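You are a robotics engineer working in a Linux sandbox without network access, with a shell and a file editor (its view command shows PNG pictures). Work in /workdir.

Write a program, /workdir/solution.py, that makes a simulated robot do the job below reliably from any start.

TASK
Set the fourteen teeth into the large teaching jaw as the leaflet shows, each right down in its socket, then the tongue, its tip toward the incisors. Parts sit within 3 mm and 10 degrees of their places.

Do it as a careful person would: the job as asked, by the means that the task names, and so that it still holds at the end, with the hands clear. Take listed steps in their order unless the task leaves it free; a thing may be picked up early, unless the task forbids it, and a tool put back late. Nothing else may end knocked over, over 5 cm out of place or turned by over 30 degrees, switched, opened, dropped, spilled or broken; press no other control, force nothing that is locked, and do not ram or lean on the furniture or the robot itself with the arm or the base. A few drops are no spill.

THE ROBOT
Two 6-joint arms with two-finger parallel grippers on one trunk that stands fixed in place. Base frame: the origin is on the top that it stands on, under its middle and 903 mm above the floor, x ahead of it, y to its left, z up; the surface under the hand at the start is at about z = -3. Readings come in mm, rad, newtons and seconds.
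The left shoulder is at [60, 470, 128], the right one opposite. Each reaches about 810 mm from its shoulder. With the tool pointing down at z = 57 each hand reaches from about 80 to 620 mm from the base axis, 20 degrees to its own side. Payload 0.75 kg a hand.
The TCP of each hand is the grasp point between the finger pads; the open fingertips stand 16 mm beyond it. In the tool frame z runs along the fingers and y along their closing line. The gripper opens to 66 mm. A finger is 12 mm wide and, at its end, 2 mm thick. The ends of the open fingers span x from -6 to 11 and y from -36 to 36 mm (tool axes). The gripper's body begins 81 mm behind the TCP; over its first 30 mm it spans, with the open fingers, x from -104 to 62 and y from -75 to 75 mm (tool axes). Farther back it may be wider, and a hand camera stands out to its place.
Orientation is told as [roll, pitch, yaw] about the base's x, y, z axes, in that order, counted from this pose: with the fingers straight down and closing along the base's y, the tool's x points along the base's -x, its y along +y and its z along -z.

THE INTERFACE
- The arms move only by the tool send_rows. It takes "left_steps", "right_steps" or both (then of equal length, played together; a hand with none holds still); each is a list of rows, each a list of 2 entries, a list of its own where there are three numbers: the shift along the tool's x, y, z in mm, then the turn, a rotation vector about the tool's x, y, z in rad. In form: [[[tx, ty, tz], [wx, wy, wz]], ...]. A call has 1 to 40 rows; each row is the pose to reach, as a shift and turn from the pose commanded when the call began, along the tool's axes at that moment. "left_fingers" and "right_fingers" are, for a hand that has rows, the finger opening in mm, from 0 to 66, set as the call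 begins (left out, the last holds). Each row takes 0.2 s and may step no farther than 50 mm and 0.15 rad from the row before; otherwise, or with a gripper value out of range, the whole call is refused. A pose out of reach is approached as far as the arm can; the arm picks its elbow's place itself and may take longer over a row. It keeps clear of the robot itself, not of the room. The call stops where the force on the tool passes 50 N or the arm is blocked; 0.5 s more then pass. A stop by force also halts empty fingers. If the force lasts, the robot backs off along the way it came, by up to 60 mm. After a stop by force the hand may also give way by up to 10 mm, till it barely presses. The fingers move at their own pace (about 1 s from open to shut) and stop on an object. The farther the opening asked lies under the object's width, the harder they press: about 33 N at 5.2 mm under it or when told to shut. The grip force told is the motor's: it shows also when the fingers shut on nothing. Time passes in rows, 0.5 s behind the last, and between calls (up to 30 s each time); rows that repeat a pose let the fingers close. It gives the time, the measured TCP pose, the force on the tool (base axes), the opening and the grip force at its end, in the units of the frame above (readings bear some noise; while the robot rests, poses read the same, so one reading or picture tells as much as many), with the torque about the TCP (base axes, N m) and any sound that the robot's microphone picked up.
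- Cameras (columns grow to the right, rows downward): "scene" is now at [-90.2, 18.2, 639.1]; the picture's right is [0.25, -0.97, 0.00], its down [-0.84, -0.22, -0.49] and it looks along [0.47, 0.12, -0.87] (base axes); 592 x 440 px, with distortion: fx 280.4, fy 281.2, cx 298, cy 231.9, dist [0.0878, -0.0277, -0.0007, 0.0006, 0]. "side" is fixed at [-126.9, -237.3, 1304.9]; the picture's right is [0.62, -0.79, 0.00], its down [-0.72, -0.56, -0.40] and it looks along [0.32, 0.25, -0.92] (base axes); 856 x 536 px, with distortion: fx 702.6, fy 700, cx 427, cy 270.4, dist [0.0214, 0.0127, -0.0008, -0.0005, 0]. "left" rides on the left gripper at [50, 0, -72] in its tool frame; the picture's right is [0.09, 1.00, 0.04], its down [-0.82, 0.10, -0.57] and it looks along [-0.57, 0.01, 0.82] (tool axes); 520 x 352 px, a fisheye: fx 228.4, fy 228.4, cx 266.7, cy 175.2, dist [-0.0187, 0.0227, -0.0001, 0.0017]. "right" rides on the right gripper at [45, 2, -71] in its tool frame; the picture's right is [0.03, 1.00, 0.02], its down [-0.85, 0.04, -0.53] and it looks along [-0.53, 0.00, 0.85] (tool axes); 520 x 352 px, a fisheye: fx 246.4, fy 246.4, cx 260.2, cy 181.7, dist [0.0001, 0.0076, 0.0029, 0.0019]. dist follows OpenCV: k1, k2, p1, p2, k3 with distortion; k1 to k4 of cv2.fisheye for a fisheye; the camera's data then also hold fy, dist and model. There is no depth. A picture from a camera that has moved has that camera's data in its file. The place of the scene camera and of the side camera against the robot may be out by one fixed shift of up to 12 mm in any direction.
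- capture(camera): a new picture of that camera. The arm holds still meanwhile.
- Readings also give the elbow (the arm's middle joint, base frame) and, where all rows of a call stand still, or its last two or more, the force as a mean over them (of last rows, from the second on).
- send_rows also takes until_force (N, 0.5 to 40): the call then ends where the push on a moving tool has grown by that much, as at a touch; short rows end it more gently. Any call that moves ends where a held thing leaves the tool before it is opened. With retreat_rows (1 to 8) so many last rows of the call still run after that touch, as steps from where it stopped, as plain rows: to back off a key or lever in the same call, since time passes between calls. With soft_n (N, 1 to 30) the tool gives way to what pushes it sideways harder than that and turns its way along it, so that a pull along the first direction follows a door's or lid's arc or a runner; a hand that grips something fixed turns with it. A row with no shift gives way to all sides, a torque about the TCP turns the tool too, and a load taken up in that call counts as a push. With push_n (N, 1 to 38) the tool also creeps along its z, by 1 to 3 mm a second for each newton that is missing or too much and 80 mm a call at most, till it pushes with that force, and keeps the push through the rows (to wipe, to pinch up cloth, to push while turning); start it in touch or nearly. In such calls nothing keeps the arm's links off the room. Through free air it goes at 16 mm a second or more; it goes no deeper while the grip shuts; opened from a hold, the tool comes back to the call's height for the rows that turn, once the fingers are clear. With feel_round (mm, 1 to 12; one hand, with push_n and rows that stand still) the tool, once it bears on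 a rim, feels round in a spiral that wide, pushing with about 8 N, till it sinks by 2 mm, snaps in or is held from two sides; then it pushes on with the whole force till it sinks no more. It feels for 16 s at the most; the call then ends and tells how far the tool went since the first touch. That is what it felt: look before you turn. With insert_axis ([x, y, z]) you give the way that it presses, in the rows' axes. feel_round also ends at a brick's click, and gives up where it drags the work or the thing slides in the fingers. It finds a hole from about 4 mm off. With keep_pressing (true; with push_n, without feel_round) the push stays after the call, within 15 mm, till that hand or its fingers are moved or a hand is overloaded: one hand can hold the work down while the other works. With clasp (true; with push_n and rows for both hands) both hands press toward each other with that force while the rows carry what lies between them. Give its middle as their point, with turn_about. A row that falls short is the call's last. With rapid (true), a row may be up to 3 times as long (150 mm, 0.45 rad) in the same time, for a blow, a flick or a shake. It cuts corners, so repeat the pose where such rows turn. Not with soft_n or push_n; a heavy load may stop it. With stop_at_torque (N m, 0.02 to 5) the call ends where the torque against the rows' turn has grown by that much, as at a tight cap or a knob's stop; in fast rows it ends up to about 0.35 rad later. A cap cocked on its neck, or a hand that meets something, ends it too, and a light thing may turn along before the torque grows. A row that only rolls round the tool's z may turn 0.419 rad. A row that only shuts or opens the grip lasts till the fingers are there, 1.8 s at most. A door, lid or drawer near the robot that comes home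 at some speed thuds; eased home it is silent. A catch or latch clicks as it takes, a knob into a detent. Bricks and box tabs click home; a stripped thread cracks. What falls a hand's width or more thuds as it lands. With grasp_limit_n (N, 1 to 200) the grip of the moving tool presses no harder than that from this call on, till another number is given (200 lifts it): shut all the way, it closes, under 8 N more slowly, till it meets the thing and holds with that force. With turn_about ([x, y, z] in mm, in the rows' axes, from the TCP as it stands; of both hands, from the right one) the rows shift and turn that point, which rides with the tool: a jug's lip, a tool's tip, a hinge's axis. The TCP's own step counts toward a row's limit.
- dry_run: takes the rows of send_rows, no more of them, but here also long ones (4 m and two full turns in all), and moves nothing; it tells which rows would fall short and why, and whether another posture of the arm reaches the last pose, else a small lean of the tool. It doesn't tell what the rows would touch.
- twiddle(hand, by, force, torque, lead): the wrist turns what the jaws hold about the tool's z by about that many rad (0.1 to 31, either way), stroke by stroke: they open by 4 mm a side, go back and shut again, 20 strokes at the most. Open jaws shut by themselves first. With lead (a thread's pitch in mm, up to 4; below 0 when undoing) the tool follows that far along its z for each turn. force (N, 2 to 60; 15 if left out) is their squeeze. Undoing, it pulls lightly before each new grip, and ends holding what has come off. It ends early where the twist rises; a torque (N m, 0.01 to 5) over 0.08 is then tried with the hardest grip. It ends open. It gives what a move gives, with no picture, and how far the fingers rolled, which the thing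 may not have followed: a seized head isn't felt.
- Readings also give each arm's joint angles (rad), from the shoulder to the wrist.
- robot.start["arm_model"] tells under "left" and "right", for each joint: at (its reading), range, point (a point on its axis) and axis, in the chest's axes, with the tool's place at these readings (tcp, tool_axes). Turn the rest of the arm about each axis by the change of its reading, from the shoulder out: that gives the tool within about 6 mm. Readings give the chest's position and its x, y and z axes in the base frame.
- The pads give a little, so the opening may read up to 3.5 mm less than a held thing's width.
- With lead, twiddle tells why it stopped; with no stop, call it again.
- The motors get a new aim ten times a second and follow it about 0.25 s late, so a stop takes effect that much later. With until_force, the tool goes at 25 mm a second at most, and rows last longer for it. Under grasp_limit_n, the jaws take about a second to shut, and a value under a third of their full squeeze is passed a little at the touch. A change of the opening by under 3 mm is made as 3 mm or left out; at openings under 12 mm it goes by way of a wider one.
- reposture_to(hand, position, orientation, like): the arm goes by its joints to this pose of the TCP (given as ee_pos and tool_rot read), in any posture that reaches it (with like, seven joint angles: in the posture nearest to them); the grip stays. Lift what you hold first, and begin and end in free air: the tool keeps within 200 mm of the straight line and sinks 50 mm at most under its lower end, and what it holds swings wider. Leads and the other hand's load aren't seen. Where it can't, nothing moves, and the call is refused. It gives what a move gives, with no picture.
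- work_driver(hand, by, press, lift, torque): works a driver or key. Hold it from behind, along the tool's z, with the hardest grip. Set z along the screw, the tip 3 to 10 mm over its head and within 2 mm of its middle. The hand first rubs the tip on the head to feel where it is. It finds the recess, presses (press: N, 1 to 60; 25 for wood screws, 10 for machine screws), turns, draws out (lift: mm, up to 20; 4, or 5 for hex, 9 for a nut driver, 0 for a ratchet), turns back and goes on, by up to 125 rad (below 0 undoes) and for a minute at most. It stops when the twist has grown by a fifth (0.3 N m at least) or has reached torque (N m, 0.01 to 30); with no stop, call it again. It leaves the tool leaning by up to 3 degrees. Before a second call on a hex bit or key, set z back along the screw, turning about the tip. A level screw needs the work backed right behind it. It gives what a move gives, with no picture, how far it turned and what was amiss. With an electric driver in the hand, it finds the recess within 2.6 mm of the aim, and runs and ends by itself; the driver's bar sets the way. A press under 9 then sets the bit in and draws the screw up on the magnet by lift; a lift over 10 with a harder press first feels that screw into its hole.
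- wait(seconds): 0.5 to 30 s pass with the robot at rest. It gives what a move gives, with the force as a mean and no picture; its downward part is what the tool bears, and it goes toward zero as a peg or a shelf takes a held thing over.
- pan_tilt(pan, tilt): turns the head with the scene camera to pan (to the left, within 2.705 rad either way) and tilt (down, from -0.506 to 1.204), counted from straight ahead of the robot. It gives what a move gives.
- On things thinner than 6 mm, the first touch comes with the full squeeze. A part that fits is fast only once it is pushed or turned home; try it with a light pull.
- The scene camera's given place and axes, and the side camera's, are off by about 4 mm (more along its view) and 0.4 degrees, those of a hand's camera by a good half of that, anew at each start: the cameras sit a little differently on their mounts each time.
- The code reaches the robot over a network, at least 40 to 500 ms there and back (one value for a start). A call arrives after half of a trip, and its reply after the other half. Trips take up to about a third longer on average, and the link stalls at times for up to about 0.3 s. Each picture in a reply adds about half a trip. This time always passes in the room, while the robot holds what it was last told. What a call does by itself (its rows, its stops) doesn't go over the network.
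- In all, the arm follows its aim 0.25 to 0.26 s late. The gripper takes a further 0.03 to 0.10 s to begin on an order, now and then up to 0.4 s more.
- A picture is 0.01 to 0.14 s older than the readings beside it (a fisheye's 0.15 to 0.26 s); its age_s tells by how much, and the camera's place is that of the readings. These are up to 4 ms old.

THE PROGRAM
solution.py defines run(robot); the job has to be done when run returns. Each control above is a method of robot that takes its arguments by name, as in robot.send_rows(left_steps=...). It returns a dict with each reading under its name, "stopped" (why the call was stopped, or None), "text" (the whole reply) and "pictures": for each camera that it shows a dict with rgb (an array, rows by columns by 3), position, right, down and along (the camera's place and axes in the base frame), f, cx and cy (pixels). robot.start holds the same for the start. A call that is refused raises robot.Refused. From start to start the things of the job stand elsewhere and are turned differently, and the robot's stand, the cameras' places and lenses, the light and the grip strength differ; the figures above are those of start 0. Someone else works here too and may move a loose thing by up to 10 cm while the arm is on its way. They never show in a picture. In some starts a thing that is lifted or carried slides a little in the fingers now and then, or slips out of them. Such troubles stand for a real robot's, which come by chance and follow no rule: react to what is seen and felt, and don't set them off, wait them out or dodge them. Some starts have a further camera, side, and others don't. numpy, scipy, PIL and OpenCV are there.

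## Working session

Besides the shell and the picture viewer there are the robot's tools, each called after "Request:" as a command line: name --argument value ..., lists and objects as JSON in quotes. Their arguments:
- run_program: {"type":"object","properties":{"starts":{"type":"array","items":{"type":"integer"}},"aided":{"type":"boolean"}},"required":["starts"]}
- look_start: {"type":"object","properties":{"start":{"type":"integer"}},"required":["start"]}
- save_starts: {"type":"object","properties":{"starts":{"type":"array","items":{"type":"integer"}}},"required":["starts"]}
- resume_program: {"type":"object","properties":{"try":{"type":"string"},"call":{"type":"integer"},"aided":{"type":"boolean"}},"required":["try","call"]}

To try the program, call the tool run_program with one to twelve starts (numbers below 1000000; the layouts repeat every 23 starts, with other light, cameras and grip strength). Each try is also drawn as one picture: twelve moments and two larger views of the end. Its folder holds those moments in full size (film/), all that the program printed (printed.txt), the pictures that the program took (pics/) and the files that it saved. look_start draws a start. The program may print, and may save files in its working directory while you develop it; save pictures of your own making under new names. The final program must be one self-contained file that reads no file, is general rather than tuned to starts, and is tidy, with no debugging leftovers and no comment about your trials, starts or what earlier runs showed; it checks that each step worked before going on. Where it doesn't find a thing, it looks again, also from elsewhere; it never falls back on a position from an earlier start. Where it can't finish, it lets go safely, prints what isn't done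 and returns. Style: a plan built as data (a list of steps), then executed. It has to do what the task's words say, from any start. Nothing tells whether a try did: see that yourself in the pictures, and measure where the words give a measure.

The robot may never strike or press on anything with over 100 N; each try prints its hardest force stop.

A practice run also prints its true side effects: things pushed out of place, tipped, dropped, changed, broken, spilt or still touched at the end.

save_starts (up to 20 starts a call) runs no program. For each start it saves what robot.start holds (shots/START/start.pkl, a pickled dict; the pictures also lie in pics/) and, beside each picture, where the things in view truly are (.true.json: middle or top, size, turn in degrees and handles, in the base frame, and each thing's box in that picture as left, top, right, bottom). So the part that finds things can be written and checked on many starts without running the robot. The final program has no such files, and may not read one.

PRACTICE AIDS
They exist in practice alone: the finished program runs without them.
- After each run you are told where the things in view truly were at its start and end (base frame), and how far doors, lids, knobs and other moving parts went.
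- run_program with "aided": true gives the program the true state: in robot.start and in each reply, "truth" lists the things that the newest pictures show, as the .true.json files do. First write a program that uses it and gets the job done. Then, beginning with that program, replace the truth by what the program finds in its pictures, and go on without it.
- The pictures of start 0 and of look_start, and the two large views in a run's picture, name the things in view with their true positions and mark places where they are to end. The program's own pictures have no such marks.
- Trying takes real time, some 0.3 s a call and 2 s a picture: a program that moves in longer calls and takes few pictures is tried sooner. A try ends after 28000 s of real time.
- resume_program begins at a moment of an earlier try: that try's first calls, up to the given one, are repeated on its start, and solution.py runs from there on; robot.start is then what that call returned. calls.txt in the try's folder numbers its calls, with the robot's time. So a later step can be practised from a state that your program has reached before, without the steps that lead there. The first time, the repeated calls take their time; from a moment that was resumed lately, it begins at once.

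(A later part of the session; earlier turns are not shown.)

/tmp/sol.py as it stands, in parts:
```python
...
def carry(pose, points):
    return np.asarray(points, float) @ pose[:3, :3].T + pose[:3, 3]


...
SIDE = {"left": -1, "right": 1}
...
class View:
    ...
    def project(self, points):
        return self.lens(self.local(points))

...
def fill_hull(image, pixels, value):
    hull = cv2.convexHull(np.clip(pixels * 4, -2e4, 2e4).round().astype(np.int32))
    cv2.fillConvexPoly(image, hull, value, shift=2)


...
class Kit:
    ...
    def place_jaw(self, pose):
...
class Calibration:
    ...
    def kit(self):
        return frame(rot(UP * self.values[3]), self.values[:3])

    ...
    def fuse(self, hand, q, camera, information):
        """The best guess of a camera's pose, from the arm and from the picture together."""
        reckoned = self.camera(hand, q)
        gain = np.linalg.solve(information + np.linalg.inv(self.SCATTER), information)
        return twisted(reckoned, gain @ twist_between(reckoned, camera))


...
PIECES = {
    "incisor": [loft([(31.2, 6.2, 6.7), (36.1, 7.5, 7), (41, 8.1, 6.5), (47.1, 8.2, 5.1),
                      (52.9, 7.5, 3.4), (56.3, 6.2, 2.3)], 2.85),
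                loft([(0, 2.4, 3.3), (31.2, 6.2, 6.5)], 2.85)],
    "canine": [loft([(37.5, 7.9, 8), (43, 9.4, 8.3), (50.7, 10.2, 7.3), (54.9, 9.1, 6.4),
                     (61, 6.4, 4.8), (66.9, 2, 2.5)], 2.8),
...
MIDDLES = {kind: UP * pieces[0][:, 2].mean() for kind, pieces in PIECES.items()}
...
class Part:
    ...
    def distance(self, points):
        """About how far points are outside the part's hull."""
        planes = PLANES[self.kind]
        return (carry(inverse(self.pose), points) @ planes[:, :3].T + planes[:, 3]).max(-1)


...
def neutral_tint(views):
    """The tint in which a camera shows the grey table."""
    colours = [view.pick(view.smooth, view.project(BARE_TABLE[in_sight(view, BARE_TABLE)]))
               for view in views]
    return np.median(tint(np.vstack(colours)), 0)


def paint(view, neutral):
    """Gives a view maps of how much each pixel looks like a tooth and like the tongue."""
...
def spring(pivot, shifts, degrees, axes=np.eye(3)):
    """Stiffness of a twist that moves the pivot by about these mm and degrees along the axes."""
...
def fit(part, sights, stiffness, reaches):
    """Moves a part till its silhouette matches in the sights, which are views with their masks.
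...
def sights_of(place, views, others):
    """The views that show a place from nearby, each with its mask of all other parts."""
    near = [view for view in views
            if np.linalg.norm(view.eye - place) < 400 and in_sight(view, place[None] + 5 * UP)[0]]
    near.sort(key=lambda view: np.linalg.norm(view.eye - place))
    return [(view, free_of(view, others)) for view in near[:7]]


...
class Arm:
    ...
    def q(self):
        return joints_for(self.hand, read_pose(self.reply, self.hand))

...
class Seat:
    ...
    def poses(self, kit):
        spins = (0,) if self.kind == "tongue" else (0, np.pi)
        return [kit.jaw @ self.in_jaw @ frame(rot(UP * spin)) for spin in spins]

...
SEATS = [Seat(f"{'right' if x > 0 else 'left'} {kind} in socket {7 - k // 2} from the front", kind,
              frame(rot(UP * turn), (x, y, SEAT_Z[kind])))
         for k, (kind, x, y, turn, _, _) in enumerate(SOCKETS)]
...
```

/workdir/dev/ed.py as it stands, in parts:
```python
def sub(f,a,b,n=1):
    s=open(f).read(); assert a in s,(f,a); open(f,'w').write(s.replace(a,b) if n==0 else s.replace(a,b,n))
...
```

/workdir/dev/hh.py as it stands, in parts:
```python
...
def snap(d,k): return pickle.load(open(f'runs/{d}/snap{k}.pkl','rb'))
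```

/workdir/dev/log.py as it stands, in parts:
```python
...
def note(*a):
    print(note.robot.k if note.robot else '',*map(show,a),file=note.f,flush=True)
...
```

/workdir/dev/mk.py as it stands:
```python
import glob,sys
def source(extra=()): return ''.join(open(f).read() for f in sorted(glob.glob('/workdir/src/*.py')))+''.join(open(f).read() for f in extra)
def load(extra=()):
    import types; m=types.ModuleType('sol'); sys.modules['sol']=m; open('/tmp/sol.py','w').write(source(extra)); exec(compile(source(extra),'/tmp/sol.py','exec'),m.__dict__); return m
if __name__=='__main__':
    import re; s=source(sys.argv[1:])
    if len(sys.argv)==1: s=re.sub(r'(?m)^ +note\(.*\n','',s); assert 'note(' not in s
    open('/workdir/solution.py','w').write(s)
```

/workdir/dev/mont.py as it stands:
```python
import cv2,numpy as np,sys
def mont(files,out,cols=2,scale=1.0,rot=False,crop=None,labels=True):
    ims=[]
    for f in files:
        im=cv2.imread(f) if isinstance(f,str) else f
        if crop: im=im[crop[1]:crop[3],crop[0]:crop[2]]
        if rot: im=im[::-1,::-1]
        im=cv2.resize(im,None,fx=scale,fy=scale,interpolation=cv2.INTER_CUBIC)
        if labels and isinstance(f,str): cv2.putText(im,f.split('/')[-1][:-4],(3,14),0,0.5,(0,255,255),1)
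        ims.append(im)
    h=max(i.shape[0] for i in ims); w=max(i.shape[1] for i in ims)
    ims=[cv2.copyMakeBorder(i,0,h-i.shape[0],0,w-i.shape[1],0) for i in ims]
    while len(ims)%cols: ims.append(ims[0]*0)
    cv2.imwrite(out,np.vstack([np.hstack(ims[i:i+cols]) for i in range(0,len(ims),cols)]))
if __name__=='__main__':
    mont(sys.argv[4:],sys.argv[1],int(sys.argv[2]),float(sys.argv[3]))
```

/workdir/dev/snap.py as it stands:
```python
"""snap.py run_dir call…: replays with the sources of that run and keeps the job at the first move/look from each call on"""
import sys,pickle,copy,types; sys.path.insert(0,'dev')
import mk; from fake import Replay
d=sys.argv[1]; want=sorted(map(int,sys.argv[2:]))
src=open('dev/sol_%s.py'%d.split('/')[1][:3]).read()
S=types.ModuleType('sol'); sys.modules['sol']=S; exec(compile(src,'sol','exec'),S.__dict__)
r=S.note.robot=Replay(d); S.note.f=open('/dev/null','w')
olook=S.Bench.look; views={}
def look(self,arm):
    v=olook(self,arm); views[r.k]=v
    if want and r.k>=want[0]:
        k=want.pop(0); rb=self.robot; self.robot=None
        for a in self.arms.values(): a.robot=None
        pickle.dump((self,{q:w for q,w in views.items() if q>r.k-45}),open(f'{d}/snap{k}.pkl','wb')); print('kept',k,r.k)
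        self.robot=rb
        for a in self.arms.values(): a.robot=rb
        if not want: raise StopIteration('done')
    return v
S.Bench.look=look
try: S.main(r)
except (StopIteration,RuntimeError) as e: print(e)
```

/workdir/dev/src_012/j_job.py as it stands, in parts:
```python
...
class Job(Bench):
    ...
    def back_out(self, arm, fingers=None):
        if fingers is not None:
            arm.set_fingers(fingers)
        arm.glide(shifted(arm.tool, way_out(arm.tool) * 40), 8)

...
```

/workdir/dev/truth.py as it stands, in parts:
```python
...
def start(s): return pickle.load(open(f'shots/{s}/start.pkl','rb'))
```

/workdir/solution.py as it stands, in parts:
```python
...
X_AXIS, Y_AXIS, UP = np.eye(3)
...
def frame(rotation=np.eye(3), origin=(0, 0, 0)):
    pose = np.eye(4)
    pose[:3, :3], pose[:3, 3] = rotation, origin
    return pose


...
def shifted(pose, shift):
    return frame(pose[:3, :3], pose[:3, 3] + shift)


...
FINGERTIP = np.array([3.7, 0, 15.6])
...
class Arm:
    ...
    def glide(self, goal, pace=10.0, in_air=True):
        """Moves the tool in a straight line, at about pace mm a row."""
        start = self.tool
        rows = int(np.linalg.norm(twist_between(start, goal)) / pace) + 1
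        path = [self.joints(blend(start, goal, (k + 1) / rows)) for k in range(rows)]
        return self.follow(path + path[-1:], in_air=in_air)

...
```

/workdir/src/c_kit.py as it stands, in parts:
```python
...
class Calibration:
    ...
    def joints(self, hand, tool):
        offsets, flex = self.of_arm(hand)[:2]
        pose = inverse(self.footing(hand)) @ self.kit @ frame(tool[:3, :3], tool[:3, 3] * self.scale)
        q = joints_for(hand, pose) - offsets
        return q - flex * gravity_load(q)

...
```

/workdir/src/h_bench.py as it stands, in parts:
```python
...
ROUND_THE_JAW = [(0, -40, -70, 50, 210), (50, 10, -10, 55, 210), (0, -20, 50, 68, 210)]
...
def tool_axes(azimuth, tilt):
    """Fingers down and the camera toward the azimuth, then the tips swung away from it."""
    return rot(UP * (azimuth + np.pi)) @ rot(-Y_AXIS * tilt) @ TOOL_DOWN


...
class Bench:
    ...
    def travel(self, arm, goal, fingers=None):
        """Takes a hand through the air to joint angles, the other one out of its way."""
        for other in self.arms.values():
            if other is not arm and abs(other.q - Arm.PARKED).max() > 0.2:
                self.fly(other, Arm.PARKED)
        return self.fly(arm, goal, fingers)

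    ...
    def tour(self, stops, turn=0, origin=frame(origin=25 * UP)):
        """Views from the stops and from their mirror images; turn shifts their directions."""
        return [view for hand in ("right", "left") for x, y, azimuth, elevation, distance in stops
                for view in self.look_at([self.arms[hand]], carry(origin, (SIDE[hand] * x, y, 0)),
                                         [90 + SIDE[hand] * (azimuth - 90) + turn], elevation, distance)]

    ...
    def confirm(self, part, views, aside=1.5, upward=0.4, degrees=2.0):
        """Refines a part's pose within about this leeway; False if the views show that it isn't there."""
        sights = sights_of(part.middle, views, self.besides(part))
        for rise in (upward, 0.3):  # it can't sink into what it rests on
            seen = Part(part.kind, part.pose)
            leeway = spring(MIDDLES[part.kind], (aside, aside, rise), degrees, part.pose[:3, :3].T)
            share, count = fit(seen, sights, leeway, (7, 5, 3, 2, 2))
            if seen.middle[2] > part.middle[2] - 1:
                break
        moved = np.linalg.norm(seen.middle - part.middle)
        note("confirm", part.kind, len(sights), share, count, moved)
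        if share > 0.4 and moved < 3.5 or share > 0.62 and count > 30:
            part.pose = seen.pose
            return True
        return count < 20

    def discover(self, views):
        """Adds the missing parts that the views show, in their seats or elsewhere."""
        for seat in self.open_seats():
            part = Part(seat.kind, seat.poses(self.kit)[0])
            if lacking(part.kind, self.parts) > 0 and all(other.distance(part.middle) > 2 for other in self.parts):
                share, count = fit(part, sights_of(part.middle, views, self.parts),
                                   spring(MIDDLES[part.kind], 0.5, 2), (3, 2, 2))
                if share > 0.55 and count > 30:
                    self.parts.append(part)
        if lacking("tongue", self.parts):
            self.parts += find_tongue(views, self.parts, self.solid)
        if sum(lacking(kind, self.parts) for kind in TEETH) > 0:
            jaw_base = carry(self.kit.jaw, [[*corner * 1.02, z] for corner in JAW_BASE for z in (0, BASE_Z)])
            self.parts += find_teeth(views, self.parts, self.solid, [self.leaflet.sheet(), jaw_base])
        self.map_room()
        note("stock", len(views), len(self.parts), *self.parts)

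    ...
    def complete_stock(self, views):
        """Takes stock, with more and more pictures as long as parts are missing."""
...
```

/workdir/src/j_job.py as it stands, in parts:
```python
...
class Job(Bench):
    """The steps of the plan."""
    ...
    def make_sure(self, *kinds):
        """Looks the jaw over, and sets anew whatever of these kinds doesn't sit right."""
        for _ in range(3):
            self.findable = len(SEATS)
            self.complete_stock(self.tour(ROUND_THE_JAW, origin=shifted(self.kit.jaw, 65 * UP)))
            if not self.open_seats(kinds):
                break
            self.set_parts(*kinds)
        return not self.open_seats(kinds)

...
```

```bash
cd /workdir && for d in runs/022_* runs/023_*; do echo $d; grep -v confirm $d/notes.txt | sed -E 's/(stock [0-9]+ [0-9]+).*(.{70})$/\1 ..\2/' | cut -c1-170; done
```

```text
runs/022_start22
41 stock 16 14 ..c(-26 -56 72 t0 m0.00) inc(9 -62 72 t0 m0.00) ton(196 47 21 t52 m0.81)
77 stock 32 14 ..c(-26 -56 72 t1 m0.00) inc(8 -62 72 t0 m0.00) ton(197 47 21 t52 m0.81)
109 stock 46 14 ..c(-26 -56 72 t1 m0.00) inc(8 -62 72 t0 m0.00) ton(197 47 21 t52 m0.81)
145 stock 62 14 ..c(-26 -56 72 t1 m0.00) inc(9 -62 72 t0 m0.00) ton(196 47 21 t52 m0.81)
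159 stock 6 15 ..nc(9 -62 71 t1 m0.00) ton(196 47 21 t52 m0.81) inc(-9 -62 72 t0 m0.00)
159 == ton(196 47 21 t52 m0.81) right rough tilt 15.00 to table [120.0 -190.0 -8.0|0 0 45] 14.39
168 closed 0.65 48.80 50.41
179 FAILED
188 stock 4 15 ..(9 -62 71 t1 m0.00) inc(-9 -62 72 t0 m0.00) ton(110 -202 21 t28 m0.78)
188 == ton(110 -202 21 t28 m0.78) right y tilt 20.00 to seat [0.0 38.4 17.7|0 0 -90] 3.03
196 closed 1.05 52.20 53.96
201 inspect 0.63 [-1.0 -0.1 -0.3|-0 -0 0]
201 inspect 0.63 [-0.9 -0.2 -0.1|-0 -0 1]
206 track 0.80 56 0.72
207 entered [0.9 1.0 7.9|0 -0 -0] 16.80
208 track 0.81 55 0.28
211 pressed [-0.4 -0.6 -1.4|-0 0 0] 5.70
217 left [-0.4 -0.3 -0.4|2 -1 0]
230 stock 6 15 .. inc(9 -62 71 t1 m0.00) inc(-9 -62 72 t0 m0.00) ton(-0 38 46 t1 m0.81)
runs/023_start17
41 stock 16 14 ..c(-26 -56 72 t0 m0.00) inc(9 -61 72 t1 m0.00) ton(127 4 22 t142 m0.78)
77 stock 32 15 ..nc(9 -61 72 t1 m0.00) ton(127 5 22 t141 m0.78) inc(-9 -62 71 t5 m0.57)
91 stock 6 15 ..nc(9 -62 71 t1 m0.00) ton(127 4 22 t142 m0.78) inc(-9 -62 71 t5 m0.57)
91 == ton(127 4 22 t142 m0.78) right rough tilt 165.00 to table [120.0 -190.0 37.7|127 -127 -0] 59.54
99 closed 1.60 53.10 53.65
111 left [1.9 -4.4 0.5|-0 -5 2]
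111 == ton(124 -192 8 t175 m0.00) right rough tilt -135.00 to table [88.5 -190.0 32.8|-106 0 146] 44.92
119 closed 0.75 53.10 54.35
132 FAILED
141 stock 4 14 ..(9 -62 71 t1 m0.00) inc(-9 -62 71 t5 m0.57) ton(155 -214 21 t27 m0.76)
176 stock 20 14 ..(8 -62 71 t1 m0.00) inc(-9 -62 71 t5 m0.57) ton(155 -214 21 t27 m0.76)
208 stock 34 15 ..(-9 -62 71 t4 m0.57) ton(155 -214 21 t28 m0.76) mol(82 50 68 t0 m0.00)
208 == ton(155 -214 21 t28 m0.76) right y tilt -20.00 to seat [0.0 38.4 17.7|0 0 -90] 3.48
212 FAILED
221 stock 4 15 ..c(-9 -62 71 t4 m0.57) mol(82 50 68 t0 m0.00) ton(96 -243 12 t51 m0.80)
221 == ton(96 -243 12 t51 m0.80) right y tilt 40.00 to holder [212.4 86.3 3.0|0 0 0] 19.05
229 closed 1.21 47.60 51.01
234 inspect 0.65 [0.7 -0.3 -0.5|4 0 -3]
234 inspect 0.66 [0.8 -0.4 -0.3|4 -0 -3]
234 replanned
245 left [1.2 -0.2 -0.0|3 -0 0]
245 == ton(-120 -189 13 t54 m0.00) right y tilt 40.00 to holder [212.4 86.3 3.0|0 0 0] 18.09
255 closed 2.22 47.00 51.02
260 inspect 0.62 [-1.4 -0.1 0.7|4 -1 -2]
260 inspect 0.65 [-1.3 -0.5 1.0|4 -1 -2]
260 replanned
271 left [0.6 -1.0 1.0|2 -2 1]
271 == ton(-179 -190 13 t53 m0.00) right y tilt 40.00 to holder [212.4 86.3 3.0|0 0 0] 20.11
285 closed 2.21 47.60 51.02
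290 inspect 0.65 [0.4 -0.3 0.1|4 -2 -4]
290 inspect 0.68 [0.6 -0.4 0.3|5 -2 -4]
290 replanned
301 FAILED
310 stock 4 14 ..c(8 -62 71 t1 m0.00) inc(-9 -62 71 t4 m0.57) ton(56 -217 12 t52 m0.80)
345 stock 20 15 ..(-9 -62 71 t4 m0.57) ton(56 -217 12 t51 m0.80) mol(82 50 68 t13 m0.55)
353 stock 23 15 ..c(-9 -62 71 t4 m0.57) ton(56 -217 12 t51 m0.80) mol(82 50 68 t0 m0.00)
353 == ton(56 -217 12 t51 m0.80) right y tilt 40.00 to holder [212.4 86.3 3.0|0 0 0] 21.94
363 closed 0.89 48.10 51.01
368 inspect 0.67 [0.7 -0.2 0.5|4 -1 -3]
368 replanned
379 left [-0.7 -0.4 -0.5|1 -0 1]
379 == ton(59 -190 20 t1 m0.00) right y tilt -0.00 to seat [0.0 38.4 17.7|0 0 -90] 3.11
388 closed 1.36 52.50 54.36
393 track 0.77 53 0.98
397 entered [0.9 0.6 6.7|0 -0 -0] 16.80
398 track 0.81 52 0.50
401 pressed [-0.1 -0.2 -0.6|0 0 0] 11.40
407 left [0.6 -0.3 -0.2|3 -0 -0]
420 stock 6 15 .. inc(-9 -62 71 t4 m0.57) ton(-0 38 46 t1 m0.81) mol(82 50 68 t0 m0.00)
```

```bash
cd /workdir && export OMP_NUM_THREADS=1 && grep "^141 confirm\|^310 confirm" runs/023_start17/notes.txt | cut -d' ' -f3- | tr '\n' ';'; echo; (python3 dev/snap.py runs/023_start17 41 91 141 176 310 420 > /dev/null & python3 dev/snap.py runs/022_start22 41 77 159 230 >/dev/null; wait); cat > dev/t39.py <<'E'
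from hh import *
note.f=open('/dev/null','w')
def ivory_share(p,s):
    n=[]
    for v,f in s:
        m=np.zeros(f.shape,np.uint8); c=PIECES[p.kind][0]; fill_hull(m,v.project(carry(p.pose,MIDDLES[p.kind]+(c-MIDDLES[p.kind])*0.8)),1); m=(m>0)&f
        if m.sum()>15: n.append((v.ivory[m]>0.3).mean())
    return min(n,default=-1)
for d,k,n in [('022_start22',41,16),('022_start22',77,16),('022_start22',159,6),('023_start17',41,16),('023_start17',91,6),('023_start17',176,16),('018_start9',564,4),('018_start9',606,6),('018_start3',582,6),('018_start20',606,6),('018_start9',42,16),('018_start6',240,8)]:
    j,V=snap(d,k); views=list(V.values())[-n:]; j.kit.place_jaw(j.kit.jaw)
    if not j.neutral:
        for h in SIDE: j.neutral[h]=neutral_tint([v for v in views if v.hand==h])
        for v in views: v.pose=j.calibration.fuse(v.hand,v.q,*v.measured); paint(v,j.neutral[v.hand])
        j.parts=[Part(s.kind,s.poses(j.kit)[0]) for s in SEATS[:14]]
    o=[]
    for seat in SEATS[:14]:
        p=Part(seat.kind,seat.poses(j.kit)[0]); others=[q for q in j.parts if q.distance(p.middle)>2]; s=sights_of(p.middle,views,others)
        iv=ivory_share(p,s); sh,c=fit(p,s,spring(MIDDLES[p.kind],0.5,2),(3,2,2)); o.append('%s%.2f/%d/%.1f'%('*'*(len(others)==len(j.parts)),sh,c,iv))
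    print(d,k,' '.join(o))
E
python3 dev/t39.py
```

```text
molar 2 0.30 28 0.09;molar 0 0.00 0 0.00;molar 2 0.00 0 0.00;molar 1 0.00 0 0.00;premolar 2 0.00 0 0.00;premolar 1 0.00 0 0.00;premolar 1 0.00 0 0.00;premolar 1 0.00 0 0.00;canine 2 0.00 0 0.00;canine 2 0.00 0 0.00;incisor 2 0.00 0 0.00;incisor 2 0.00 0 0.00;incisor 2 0.00 0 0.00;incisor 2 0.00 0 0.00;molar 0 0.00 0 0.00;molar 2 0.00 0 0.00;molar 1 0.00 0 0.00;premolar 2 0.00 0 0.00;premolar 1 0.00 0 0.00;premolar 1 0.00 0 0.00;premolar 2 0.00 0 0.00;canine 2 0.00 0 0.00;canine 2 0.00 0 0.00;incisor 2 0.00 0 0.00;incisor 2 0.00 0 0.00;incisor 2 0.00 0 0.00;incisor 2 0.00 0 0.00;molar 2 0.33 28 0.52;
022_start22 41 0.82/153/1.0 0.66/145/1.0 0.87/101/1.0 0.71/78/1.0 0.79/45/1.0 0.46/32/1.0 0.68/47/1.0 0.50/41/1.0 0.64/28/1.0 0.00/0/1.0 0.82/12/1.0 0.00/0/1.0 0.00/0/1.0 0.00/0/0.9
022_start22 77 0.78/100/1.0 0.66/153/1.0 0.85/91/1.0 0.65/88/1.0 0.77/61/1.0 0.43/30/1.0 0.64/61/1.0 0.65/57/1.0 0.74/22/1.0 0.76/29/1.0 0.00/0/1.0 0.53/75/1.0 0.55/55/1.0 *0.00/0/1.0
022_start22 159 0.74/53/1.0 0.75/100/1.0 0.79/67/1.0 0.86/94/1.0 0.71/56/1.0 0.83/54/1.0 0.63/60/1.0 0.66/75/1.0 0.76/44/1.0 0.82/43/1.0 0.72/27/1.0 0.64/53/1.0 0.69/68/1.0 *0.85/34/1.0
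023_start17 41 0.80/144/1.0 0.82/149/1.0 0.81/85/1.0 0.85/88/1.0 0.79/41/1.0 0.88/36/1.0 0.73/40/1.0 0.88/38/1.0 0.91/21/1.0 0.00/0/1.0 0.00/0/1.0 0.00/0/1.0 0.00/0/1.0 0.00/0/1.0
023_start17 91 0.53/74/1.0 0.76/133/1.0 0.90/64/1.0 0.92/89/1.0 0.87/32/1.0 0.92/62/1.0 0.62/46/1.0 0.84/72/1.0 0.66/40/1.0 0.93/44/1.0 0.82/24/1.0 0.87/28/1.0 0.80/33/1.0 0.79/35/1.0
023_start17 176 *0.60/90/1.0 0.82/149/1.0 0.85/115/1.0 0.83/86/1.0 0.84/53/1.0 0.82/43/1.0 0.78/59/1.0 0.87/46/1.0 0.92/17/1.0 0.90/37/1.0 0.00/0/1.0 0.93/25/1.0 0.00/0/1.0 0.88/20/1.0
018_start9 564 0.77/76/1.0 0.87/85/1.0 0.56/78/1.0 0.85/62/1.0 0.68/38/1.0 0.88/38/1.0 0.76/42/1.0 0.93/30/1.0 0.70/60/1.0 0.93/30/1.0 *0.79/29/1.0 0.96/20/1.0 0.85/40/1.0 0.89/15/1.0
018_start9 606 0.71/130/1.0 0.67/61/1.0 0.80/98/1.0 0.86/91/1.0 0.88/63/1.0 0.79/61/1.0 0.86/62/1.0 0.74/60/1.0 0.75/56/1.0 0.80/38/1.0 *0.93/27/1.0 0.88/32/1.0 0.75/63/1.0 0.79/33/1.0
018_start3 582 0.65/58/0.9 0.64/94/0.8 0.79/114/0.8 0.76/85/0.8 0.76/55/0.9 0.82/52/0.8 0.78/59/0.8 0.73/70/0.9 0.68/34/0.4 0.71/50/0.6 0.84/24/0.2 *0.06/22/0.0 0.75/38/0.1 0.75/64/0.5
018_start20 606 0.59/62/1.0 0.74/152/1.0 0.88/108/1.0 *0.01/118/0.0 0.88/63/1.0 0.93/119/1.0 0.77/65/1.0 0.88/72/1.0 0.76/42/1.0 0.90/41/1.0 0.91/27/1.0 0.82/27/1.0 0.89/34/1.0 0.71/42/1.0
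018_start9 42 *0.01/163/0.0 *0.02/165/0.0 *0.04/152/0.0 *0.06/175/0.0 *0.02/128/0.0 *0.02/127/0.0 *0.02/116/0.0 *0.02/131/0.0 *0.02/114/0.0 *0.02/109/0.0 *0.03/93/0.0 *0.05/105/0.0 *0.02/107/0.0 *0.05/105/0.0
018_start6 240 *0.02/49/0.0 0.72/34/1.0 0.79/64/1.0 0.77/34/1.0 *0.00/40/0.1 *0.08/31/0.0 *0.01/49/0.1 *0.03/62/0.0 *0.00/48/0.0 *0.00/41/0.0 *0.01/36/0.0 *0.00/29/0.0 *0.00/26/0.0 *0.00/29/0.0
```

```bash
cd /workdir && python3 - <<'E'
import sys; sys.path.insert(0,'dev')
from ed import *
f='src/h_bench.py'
sub(f,'''                share, count = fit(part, sights_of(part.middle, views, self.parts),
                                   spring(MIDDLES[part.kind], 0.5, 2), (3, 2, 2))
                if share > 0.55 and count > 30:''','''                share, _ = fit(part, sights_of(part.middle, views, self.parts),
                               spring(MIDDLES[part.kind], 0.5, 2), (3, 2, 2))
                if share > 0.5:''')
sub(f,'        return count < 20\n','        return count < (40 if share > 0.25 else 20)\n')
f='src/j_job.py'
sub(f,'''        for _ in range(3):
            self.findable = len(SEATS)
            self.complete_stock(self.tour(ROUND_THE_JAW, origin=shifted(self.kit.jaw, 65 * UP)))''','''        for turn in (0, 40, -40):
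            self.findable = len(SEATS)
            self.complete_stock(self.tour(ROUND_THE_JAW, turn, shifted(self.kit.jaw, 65 * UP)))''')
E
cat > dev/push.py <<'E'

# fault injection: the jaw is pushed aside without the job knowing
omake=Job.make
def make(self, move):
    make.n+=1; rng=np.random.default_rng(int(abs(self.robot.start['left_ee_pos'][0])*10)); k=rng.integers(5,13); d=rng.choice([34,45,58])
    if make.n==k:
        arm=self.arms['right']; axes=tool_axes(-np.pi/2,0); a=frame(axes,np.array([32,60,42])-axes@FINGERTIP)
        self.travel(arm,self.calibration.joints('right',shifted(a,UP*90)),0); arm.glide(a); note('PUSH',d)
        a=frame(axes,np.array([8,76,24])-axes@FINGERTIP); arm.glide(shifted(a,UP*20)); arm.glide(a)
        arm.glide(shifted(a,-Y_AXIS*(d-12)),3,in_air=False); arm.glide(shifted(arm.tool,Y_AXIS*8),in_air=False); arm.back_out(100)
    return omake(self,move)
make.n=0; Job.make=make
E
python3 dev/mk.py dev/log.py dev/push.py && cp solution.py dev/sol_024.py && grep -n "def jaw_has_moved" -A22 src/c_kit.py
```

```text
219:def jaw_has_moved(view, free):
220-    """Whether a view looks down on the jaw's place and misses its edges there."""
221-    misses, trust = edge_misses(view, seen_edges(view, view.kit.jaw_edges, free), 2)
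222-    steep = degrees_between(view.eye - carry(view.kit.jaw, 40 * UP), UP) < 62
223-    note("jaw moved?", steep, np.mean(trust * (abs(misses) < 1)), len(misses)) if len(misses) >= 50 and np.mean(trust * (abs(misses) < 1)) < 0.5 else 0
224-    return steep and len(misses) >= 50 and np.mean(trust * (abs(misses) < 1)) < 0.42
225-
226-
227-def fit_jaw(kit, sights):
228-    """Slides the jaw till its edges match in the sights, which are views with their masks."""
229-    for reach in (8, 5, 3, 2, 2):
230-        rows = []
231-        for view, free in sights:
232-            points, _, normals, _ = seen = seen_edges(view, kit.jaw_edges, free)
233-            slopes = view.slopes(points, normals)
234-            rows.append(np.column_stack([slopes[:, :2], np.cross(points, slopes)[:, 2] / LEVER,
235-                                         *edge_misses(view, seen, reach)]))
236-        rows = np.vstack(rows)
237-        step, _, misses = robust_step(rows[:, :3], rows[:, 3], rows[:, 4], reach, np.eye(3) / 100, np.zeros(3))
238-        kit.place_jaw(frame(rot(UP * step[2] / LEVER), (*step[:2], 0)) @ kit.jaw)
239-    return rows[:, 4] @ (abs(misses) < 0.9) / max(len(rows), 1)
240-
241-
```

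Request:
run_program --starts '[25,27,33,44,37,41]' --aided true

```text
start 25: the program ran to its end; ended at 968 s after 476 calls; force stops 0; side effects: none; picture: runs/024_start25/film.png
truly, at the start (base frame, mm): large incisor middle [238.0, 228.0, 31.0], turned 54.0 degrees; large incisor middle [301.0, -126.0, 34.0], turned 107.0 degrees; large canine middle [297.0, 287.0, 40.0], turned 132.0 degrees; large premolar middle [448.0, -253.0, 24.0], turned -158.0 degrees; large premolar middle [283.0, 249.0, 32.0], turned -91.0 degrees; large molar middle [355.0, -125.0, 32.0], turned 99.0 degrees; large molar middle [232.0, 338.0, 22.0], turned 156.0 degrees; large incisor middle [289.0, -186.0, 31.0], turned -39.0 degrees; large incisor middle [364.0, 269.0, 31.0], turned 56.0 degrees; large canine middle [247.0, -128.0, 40.0], turned -32.0 degrees; large premolar middle [456.0, 362.0, 24.0], turned 101.0 degrees; large premolar middle [323.0, -231.0, 32.0], turned 127.0 degrees; large molar middle [453.0, 260.0, 29.0], turned -51.0 degrees; large molar middle [473.0, 7.0, 22.0], turned -89.0 degrees; model tongue middle [449.0, -116.0, 25.0], turned 56.0 degrees; large teaching jaw middle [342.0, 42.0, 32.0], turned -88.0 degrees
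truly, at the end (base frame, mm): large incisor middle [285.0, 66.0, 59.0], turned -114.0 degrees; large incisor middle [281.0, 31.0, 59.0], turned 99.0 degrees; large canine middle [296.0, 82.0, 57.0], turned 50.0 degrees; large premolar middle [335.0, -24.0, 56.0], turned 158.0 degrees; large premolar middle [332.0, 107.0, 56.0], turned 25.0 degrees; large molar middle [361.0, -32.0, 57.0], turned -14.0 degrees; large molar middle [389.0, 123.0, 57.0], turned 8.0 degrees; large incisor middle [287.0, 15.0, 59.0], turned -63.0 degrees; large incisor middle [281.0, 49.0, 59.0], turned 83.0 degrees; large canine middle [299.0, -1.0, 57.0], turned 131.0 degrees; large premolar middle [312.0, 96.0, 56.0], turned -145.0 degrees; large premolar middle [316.0, -15.0, 56.0], turned -31.0 degrees; large molar middle [357.0, 116.0, 57.0], turned 16.0 degrees; large molar middle [393.0, -37.0, 57.0], turned 176.0 degrees; model tongue middle [378.0, 42.0, 43.0], turned -178.0 degrees; rumpled scrub top middle [316.0, 523.0, 39.0], its own corners (two of the hem, then the upper outer ends) [[326.0, 429.0, -1.0], [296.0, 533.0, -3.0], [447.0, 446.0, 8.0], [258.0, 452.0, -3.0]], the middle of its top edge [345.0, 634.0, 1.0], 12% lying open
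real 1165 cpu 84

start 27: the program ran to its end; ended at 1101 s after 551 calls; force stops 0; side effects: none; picture: runs/024_start27/film.png
truly, at the start (base frame, mm): large incisor middle [238.0, 144.0, 35.0], turned 177.0 degrees; large incisor middle [337.0, -217.0, 35.0], turned 60.0 degrees; large canine middle [282.0, 191.0, 40.0], turned -70.0 degrees; large premolar middle [208.0, -202.0, 27.0], turned -15.0 degrees; large premolar middle [372.0, 173.0, 35.0], turned -35.0 degrees; large molar middle [478.0, -5.0, 32.0], turned -8.0 degrees; large molar middle [457.0, 223.0, 32.0], turned -165.0 degrees; large incisor middle [335.0, -288.0, 35.0], turned -111.0 degrees; large incisor middle [358.0, 217.0, 38.0], turned 92.0 degrees; large canine middle [258.0, -208.0, 40.0], turned -161.0 degrees; large premolar middle [361.0, 261.0, 35.0], turned -48.0 degrees; large premolar middle [433.0, -344.0, 35.0], turned 56.0 degrees; large molar middle [415.0, 185.0, 32.0], turned 33.0 degrees; large molar middle [300.0, 129.0, 35.0], turned -95.0 degrees; model tongue middle [459.0, -261.0, 31.0], turned -86.0 degrees; large teaching jaw middle [353.0, -45.0, 36.0], turned -86.0 degrees
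truly, at the end (base frame, mm): large incisor middle [280.0, -61.0, 63.0], turned -81.0 degrees; large incisor middle [280.0, -42.0, 63.0], turned 82.0 degrees; large canine middle [297.0, -7.0, 62.0], turned -132.0 degrees; large premolar middle [316.0, -110.0, 61.0], turned -32.0 degrees; large premolar middle [335.0, 18.0, 61.0], turned 24.0 degrees; large molar middle [398.0, -135.0, 62.0], turned -6.0 degrees; large molar middle [362.0, 28.0, 62.0], turned -165.0 degrees; large incisor middle [285.0, -79.0, 63.0], turned -64.0 degrees; large incisor middle [285.0, -25.0, 63.0], turned 66.0 degrees; large canine middle [297.0, -96.0, 62.0], turned -47.0 degrees; large premolar middle [336.0, -121.0, 61.0], turned -23.0 degrees; large premolar middle [314.0, 8.0, 61.0], turned 34.0 degrees; large molar middle [364.0, -129.0, 62.0], turned -13.0 degrees; large molar middle [396.0, 34.0, 62.0], turned 8.0 degrees; model tongue middle [383.0, -51.0, 47.0], turned -179.0 degrees; rumpled scrub top middle [305.0, 434.0, 40.0], its own corners (two of the hem, then the upper outer ends) [[320.0, 341.0, 0.0], [286.0, 444.0, -2.0], [440.0, 364.0, 9.0], [251.0, 361.0, -2.0]], the middle of its top edge [329.0, 547.0, 1.0], 12% lying open
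real 1341 cpu 102

start 33: the program ran to its end; ended at 3491 s after 1530 calls; force stops 5, the hardest at 54 N; side effects: none; picture: runs/024_start33/film.png
truly, at the start (base frame, mm): large incisor middle [196.0, 202.0, 31.0], turned 25.0 degrees; large incisor middle [272.0, -159.0, 34.0], turned -145.0 degrees; large canine middle [263.0, 241.0, 36.0], turned -164.0 degrees; large premolar middle [158.0, -276.0, 23.0], turned 175.0 degrees; large premolar middle [308.0, 173.0, 31.0], turned 115.0 degrees; large molar middle [336.0, -186.0, 28.0], turned 170.0 degrees; large molar middle [156.0, 26.0, 21.0], turned -106.0 degrees; large incisor middle [275.0, -239.0, 33.0], turned -88.0 degrees; large incisor middle [327.0, 282.0, 31.0], turned -57.0 degrees; large canine middle [217.0, -161.0, 39.0], turned -67.0 degrees; large premolar middle [291.0, 303.0, 31.0], turned -23.0 degrees; large premolar middle [158.0, -29.0, 23.0], turned -154.0 degrees; large molar middle [347.0, 207.0, 28.0], turned 49.0 degrees; large molar middle [248.0, 140.0, 28.0], turned 105.0 degrees; model tongue middle [406.0, -198.0, 27.0], turned -88.0 degrees; large teaching jaw middle [312.0, 13.0, 32.0], turned -88.0 degrees
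truly, at the end (base frame, mm): large incisor middle [251.0, 3.0, 58.0], turned -82.0 degrees; large incisor middle [256.0, -14.0, 58.0], turned 120.0 degrees; large canine middle [265.0, 55.0, 57.0], turned 49.0 degrees; large premolar middle [305.0, -54.0, 56.0], turned -22.0 degrees; large premolar middle [282.0, 69.0, 56.0], turned -146.0 degrees; large molar middle [332.0, -62.0, 57.0], turned -13.0 degrees; large molar middle [364.0, -67.0, 57.0], turned -6.0 degrees; large incisor middle [255.0, 38.0, 58.0], turned 66.0 degrees; large incisor middle [250.0, 20.0, 58.0], turned -97.0 degrees; large canine middle [267.0, -31.0, 57.0], turned 134.0 degrees; large premolar middle [301.0, 80.0, 56.0], turned 25.0 degrees; large premolar middle [285.0, -44.0, 56.0], turned 148.0 degrees; large molar middle [360.0, 96.0, 57.0], turned -171.0 degrees; large molar middle [328.0, 89.0, 57.0], turned -164.0 degrees; model tongue middle [349.0, 14.0, 43.0], turned -179.0 degrees; rumpled scrub top middle [282.0, 494.0, 38.0], its own corners (two of the hem, then the upper outer ends) [[293.0, 400.0, -2.0], [262.0, 504.0, -4.0], [414.0, 418.0, 6.0], [225.0, 423.0, -5.0]], the middle of its top edge [310.0, 606.0, -1.0], 12% lying open
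Could not yet set the canines
real 3749 cpu 373

start 44: the program ran to its end; ended at 1139 s after 535 calls; force stops 0; side effects: none; picture: runs/024_start44/film.png
truly, at the start (base frame, mm): large incisor middle [255.0, 163.0, 36.0], turned 74.0 degrees; large incisor middle [290.0, -159.0, 38.0], turned -178.0 degrees; large canine middle [294.0, 256.0, 44.0], turned -46.0 degrees; large premolar middle [295.0, -276.0, 36.0], turned -162.0 degrees; large premolar middle [367.0, 213.0, 36.0], turned -165.0 degrees; large molar middle [340.0, -213.0, 33.0], turned 121.0 degrees; large molar middle [398.0, 299.0, 33.0], turned 138.0 degrees; large incisor middle [285.0, -258.0, 36.0], turned 107.0 degrees; large incisor middle [357.0, 275.0, 36.0], turned 79.0 degrees; large canine middle [258.0, -153.0, 41.0], turned 105.0 degrees; large premolar middle [180.0, 154.0, 28.0], turned -10.0 degrees; large premolar middle [190.0, -115.0, 28.0], turned 94.0 degrees; large molar middle [417.0, 178.0, 38.0], turned -105.0 degrees; large molar middle [311.0, 214.0, 33.0], turned -20.0 degrees; model tongue middle [420.0, -201.0, 32.0], turned -90.0 degrees; large teaching jaw middle [334.0, 9.0, 37.0], turned -90.0 degrees
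truly, at the end (base frame, mm): large incisor middle [275.0, 33.0, 63.0], turned -118.0 degrees; large incisor middle [268.0, -1.0, 63.0], turned 97.0 degrees; large canine middle [286.0, 48.0, 61.0], turned -134.0 degrees; large premolar middle [318.0, -60.0, 61.0], turned 155.0 degrees; large premolar middle [304.0, 62.0, 61.0], turned -149.0 degrees; large molar middle [345.0, -69.0, 61.0], turned 164.0 degrees; large molar middle [349.0, 80.0, 61.0], turned 11.0 degrees; large incisor middle [272.0, -19.0, 63.0], turned -66.0 degrees; large incisor middle [269.0, 16.0, 63.0], turned -100.0 degrees; large canine middle [284.0, -35.0, 61.0], turned 131.0 degrees; large premolar middle [323.0, 72.0, 61.0], turned -158.0 degrees; large premolar middle [300.0, -49.0, 61.0], turned 145.0 degrees; large molar middle [382.0, 84.0, 61.0], turned 9.0 degrees; large molar middle [377.0, -77.0, 61.0], turned 171.0 degrees; model tongue middle [366.0, 5.0, 47.0], turned 178.0 degrees; rumpled scrub top middle [318.0, 491.0, 43.0], its own corners (two of the hem, then the upper outer ends) [[327.0, 397.0, 3.0], [299.0, 501.0, 1.0], [447.0, 411.0, 12.0], [259.0, 421.0, 1.0]], the middle of its top edge [349.0, 602.0, 4.0], 12% lying open
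real 1407 cpu 143

start 37: the program ran to its end; ended at 1094 s after 495 calls; force stops 0; side effects: none; picture: runs/024_start37/film.png
truly, at the start (base frame, mm): large incisor middle [253.0, 117.0, 36.0], turned 36.0 degrees; large incisor middle [315.0, -215.0, 36.0], turned 99.0 degrees; large canine middle [321.0, 221.0, 45.0], turned -102.0 degrees; large premolar middle [215.0, -231.0, 8.0], turned 173.0 degrees; large premolar middle [387.0, 143.0, 40.0], turned -100.0 degrees; large molar middle [388.0, -199.0, 37.0], turned -81.0 degrees; large molar middle [265.0, 291.0, 12.0], turned -97.0 degrees; large incisor middle [336.0, -282.0, 39.0], turned -88.0 degrees; large incisor middle [390.0, 206.0, 36.0], turned 162.0 degrees; large canine middle [284.0, -223.0, 42.0], turned 96.0 degrees; large premolar middle [198.0, 250.0, 29.0], turned 30.0 degrees; large premolar middle [227.0, -78.0, 29.0], turned -90.0 degrees; large molar middle [456.0, 178.0, 34.0], turned 116.0 degrees; large molar middle [326.0, 170.0, 34.0], turned 32.0 degrees; model tongue middle [467.0, -240.0, 33.0], turned -88.0 degrees; large teaching jaw middle [371.0, -29.0, 37.0], turned -88.0 degrees
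truly, at the end (base frame, mm): large incisor middle [312.0, -59.0, 64.0], turned 117.0 degrees; large incisor middle [306.0, -41.0, 64.0], turned 100.0 degrees; large canine middle [321.0, 11.0, 63.0], turned -130.0 degrees; large premolar middle [361.0, -99.0, 62.0], turned -26.0 degrees; large premolar middle [338.0, 25.0, 62.0], turned -145.0 degrees; large molar middle [387.0, -107.0, 63.0], turned 168.0 degrees; large molar middle [420.0, -112.0, 63.0], turned 174.0 degrees; large incisor middle [306.0, -23.0, 64.0], turned -97.0 degrees; large incisor middle [310.0, -6.0, 64.0], turned -114.0 degrees; large canine middle [323.0, -74.0, 63.0], turned 133.0 degrees; large premolar middle [358.0, 35.0, 62.0], turned -155.0 degrees; large premolar middle [341.0, -88.0, 62.0], turned -32.0 degrees; large molar middle [385.0, 45.0, 63.0], turned -164.0 degrees; large molar middle [417.0, 52.0, 63.0], turned 7.0 degrees; model tongue middle [406.0, -31.0, 49.0], turned -179.0 degrees; rumpled scrub top middle [337.0, 452.0, 44.0], its own corners (two of the hem, then the upper outer ends) [[349.0, 358.0, 3.0], [318.0, 462.0, 2.0], [469.0, 377.0, 12.0], [280.0, 380.0, 1.0]], the middle of its top edge [364.0, 564.0, 5.0], 12% lying open
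real 1296 cpu 105

start 41: the program ran to its end; ended at 1143 s after 568 calls; force stops 0; side effects: none; picture: runs/024_start41/film.png
truly, at the start (base frame, mm): large incisor middle [272.0, 133.0, 33.0], turned -29.0 degrees; large incisor middle [339.0, -161.0, 33.0], turned 153.0 degrees; large canine middle [300.0, 244.0, 38.0], turned 87.0 degrees; large premolar middle [241.0, -231.0, 26.0], turned 40.0 degrees; large premolar middle [415.0, 197.0, 34.0], turned 9.0 degrees; large molar middle [389.0, -183.0, 34.0], turned 85.0 degrees; large molar middle [493.0, 297.0, 23.0], turned -66.0 degrees; large incisor middle [339.0, -245.0, 33.0], turned 26.0 degrees; large incisor middle [383.0, 237.0, 36.0], turned -102.0 degrees; large canine middle [278.0, -169.0, 38.0], turned -80.0 degrees; large premolar middle [278.0, 307.0, 6.0], turned 164.0 degrees; large premolar middle [222.0, 33.0, 26.0], turned 82.0 degrees; large molar middle [376.0, 130.0, 31.0], turned 105.0 degrees; large molar middle [311.0, 205.0, 31.0], turned -5.0 degrees; model tongue middle [468.0, -223.0, 30.0], turned -87.0 degrees; large teaching jaw middle [372.0, -14.0, 34.0], turned -87.0 degrees
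truly, at the end (base frame, mm): large incisor middle [312.0, 8.0, 61.0], turned 66.0 degrees; large incisor middle [313.0, -44.0, 61.0], turned -62.0 degrees; large canine middle [323.0, 24.0, 59.0], turned 48.0 degrees; large premolar middle [342.0, -74.0, 59.0], turned 148.0 degrees; large premolar middle [339.0, 39.0, 59.0], turned -146.0 degrees; large molar middle [388.0, -92.0, 59.0], turned -11.0 degrees; large molar middle [385.0, 59.0, 59.0], turned 16.0 degrees; large incisor middle [308.0, -27.0, 61.0], turned 99.0 degrees; large incisor middle [307.0, -9.0, 61.0], turned 83.0 degrees; large canine middle [324.0, -61.0, 59.0], turned -46.0 degrees; large premolar middle [361.0, -84.0, 59.0], turned -22.0 degrees; large premolar middle [358.0, 50.0, 59.0], turned -156.0 degrees; large molar middle [417.0, 66.0, 59.0], turned -172.0 degrees; large molar middle [420.0, -98.0, 59.0], turned -6.0 degrees; model tongue middle [406.0, -16.0, 45.0], turned -179.0 degrees; rumpled scrub top middle [335.0, 466.0, 41.0], its own corners (two of the hem, then the upper outer ends) [[348.0, 373.0, 1.0], [316.0, 476.0, -1.0], [468.0, 392.0, 9.0], [279.0, 395.0, -2.0]], the middle of its top edge [362.0, 578.0, 2.0], 12% lying open
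real 1423 cpu 103
```

```bash
cd /workdir && for s in 25 27 44 37 41; do echo "-- $s"; grep "PUSH\|FAILED\|hitch\| jaw [0-9]\|STOP" runs/024_start$s/notes.txt | cut -c1-70 | tr '\n' ';'; echo; done; grep -v "confirm" runs/024_start33/notes.txt | sed -E 's/(stock [0-9]+ [0-9]+).*(.{60})$/\1 ..\2/' | cut -c1-130 | awk '$1>=180 && $1<620' | grep -v "track 0.[6-9]" | head -150
```

```text
-- 25
208 PUSH 45;
-- 27
300 PUSH 45;321 hitch;327 jaw 0.78 [4.7 -8.7 0.0|0 0 -3];
-- 44
234 PUSH 45;252 hitch;257 jaw 0.79 [3.4 -4.8 0.0|0 0 -2];
-- 37
174 PUSH 34;190 hitch;196 jaw 0.55 [2.8 -3.1 0.0|0 0 -2];196 jaw 0.57 [2.8 -3.1 0.0|0 0 -2];196 jaw 0.57 [2.8 -3.1 0.0|0 0 -2];
-- 41
222 PUSH 34;296 hitch;330 hitch;336 jaw 0.85 [2.4 -2.9 0.0|0 0 -2];
180 entered [-0.5 -0.9 23.9|-1 0 0] 32.30
184 pressed [0.4 0.5 -0.4|-0 -0 0] 8.40
190 left [0.3 0.3 -0.5|-1 -1 -1]
190 == pre(36 -155 37 t0 m0.81) right y tilt 10.00 to seat [56.5 -28.4 25.2|-0 -0 -123] 2.74
199 closed 0.65 21.00 22.64
204 track 0.45 54 1.40
205 entered [0.5 0.8 23.6|0 -0 0] 32.30
206 track 0.53 43 0.91
209 pressed [0.8 0.5 4.0|-0 -0 0] 12.50
215 left [0.0 -0.4 -0.2|0 0 -0]
215 == pre(-290 -10 45 t1 m0.75) left y tilt -0.00 to seat [-66.9 -8.8 25.2|0 0 114] 2.85
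223 closed 1.62 21.60 22.67
229 entered [-0.3 -0.4 24.3|0 -0 -0] 32.30
233 pressed [-0.5 -0.6 -0.3|-0 0 -0] 14.50
239 left [-0.1 -0.3 -0.6|1 1 -0]
239 == pre(283 -164 38 t0 m0.68) right y tilt 10.00 to seat [66.9 -8.8 25.2|0 0 66] 3.02
247 closed 1.36 21.40 22.68
253 track 0.56 33 0.50
255 entered [0.1 -0.5 23.3|-0 0 0] 32.30
256 track 0.59 23 0.62
259 pressed [-0.2 3.0 -0.3|1 -0 0] 12.00
265 left [0.9 -0.2 -0.2|3 -1 1]
267 PUSH 34
272 == can(-230 -41 52 t0 m0.69) left y tilt -0.00 to seat [-42.4 -45.4 20.8|0 0 -42] 3.46
280 closed 0.42 15.30 16.49
286 entered [-0.2 -1.0 28.5|-0 0 0] 36.70
290 pressed [-0.9 0.8 0.0|0 0 0] 12.90
296 left [0.5 0.0 -1.0|0 -1 0]
296 == can(170 -101 55 t0 m0.75) right y tilt -0.00 to seat [42.4 -45.4 20.8|-0 -0 -138] 3.49
304 closed 2.62 14.30 16.50
309 track 0.27 45 1.40
309 hitch
314 inspect 0.60 [-0.1 -2.1 -1.1|-0 -2 19]
314 inspect 0.55 [-2.9 -0.6 -2.5|3 3 2]
314 replanned
319 track 0.35 51 0.75
319 hitch
324 inspect 0.56 [0.9 -1.3 0.0|-1 -0 -18]
324 inspect 0.61 [2.7 -1.5 2.0|-3 -5 1]
331 entered [-0.1 -0.4 7.3|-0 0 0] 14.00
335 pressed [0.8 -0.4 0.3|-0 -0 0] 15.50
341 left [0.3 -0.5 -0.6|-0 -0 0]
341 == can(170 -101 55 t0 m0.86) right y tilt -0.00 to seat [42.4 -45.4 20.8|-0 -0 -138] 3.75
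348 closed 0.78 14.90 16.47
353 track 0.36 45 1.22
353 hitch
358 inspect 0.57 [0.1 -2.1 -1.7|-2 -1 19]
358 inspect 0.52 [-3.0 0.5 -1.5|4 3 -1]
358 replanned
363 track 0.25 48 0.27
363 hitch
368 inspect 0.53 [1.1 -0.1 -1.7|-0 -1 -0]
368 inspect 0.54 [1.6 0.1 -1.7|0 -2 0]
373 track 0.33 46 0.52
376 entered [-0.5 -1.7 17.6|-1 0 0] 14.00
376 hitch
381 track 0.30 45 0.34
385 entered [-0.8 -1.4 17.3|-0 0 -0] 14.00
385 hitch
390 track 0.28 45 0.20
393 entered [-1.4 -1.3 17.8|-1 0 -0] 14.00
393 hitch
398 track 0.28 45 0.29
401 entered [-0.3 -0.7 16.6|-0 0 -0] 14.00
401 hitch
405 FAILED
414 stock 4 13 .. t2 m0.38) inc(170 -45 47 t1 m0.75) inc(250 -45 46 t1 m0.71)
449 stock 20 14 ..47 t1 m0.75) inc(250 -45 47 t0 m0.71) mol(82 50 68 t0 m0.00)
481 stock 34 14 ..47 t1 m0.75) inc(250 -45 47 t0 m0.71) mol(81 50 68 t1 m0.00)
517 stock 50 14 ..48 t1 m0.75) inc(250 -45 47 t0 m0.71) mol(81 50 68 t1 m0.00)
517 == inc(170 -45 48 t1 m0.75) right x tilt -0.00 to seat [26.1 -56.6 27.7|0 0 25] 3.15
527 closed 1.46 14.70 16.33
532 track 0.43 34 1.08
534 entered [0.0 -0.7 21.2|-0 -0 -0] 29.80
535 track 0.51 29 0.75
538 pressed [-2.5 0.4 -1.5|0 0 0] 9.60
544 left [-0.0 -0.5 -0.0|1 1 1]
544 == inc(-268 25 43 t0 m0.75) left x tilt 10.00 to seat [-9.0 -61.7 27.7|0 0 -9] 3.19
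553 closed 1.14 14.70 16.32
559 entered [-0.2 0.3 22.5|0 0 0] 29.80
563 pressed [0.6 -0.0 -2.0|0 -0 0] 3.80
569 left [0.2 0.6 -0.6|-0 -0 -0]
569 == inc(-194 -108 43 t1 m0.72) left y tilt -0.00 to seat [9.0 -61.7 27.7|-0 -0 -171] 3.29
577 closed 1.00 12.60 13.94
583 entered [0.1 0.7 21.4|0 0 -0] 29.80
584 jaw moved? True 0.21 89
587 pressed [-0.1 0.6 0.6|-0 0 -0] 12.90
591 jaw moved? True 0.31 94
593 left [-0.4 0.6 -0.3|-1 1 -1]
598 jaw 0.80 [1.0 -0.8 0.0|0 0 -1]
598 == inc(250 -45 47 t0 m0.71) right y tilt 10.00 to seat [-25.7 -57.1 27.7|0 0 -26] 3.60
605 closed 1.39 12.60 13.95
610 track 0.12 19 0.18
610 hitch
615 inspect 0.52 [-2.7 0.0 -0.4|3 3 -1]
615 inspect 0.54 [-3.4 0.1 -1.1|3 5 -1]
615 replanned
```

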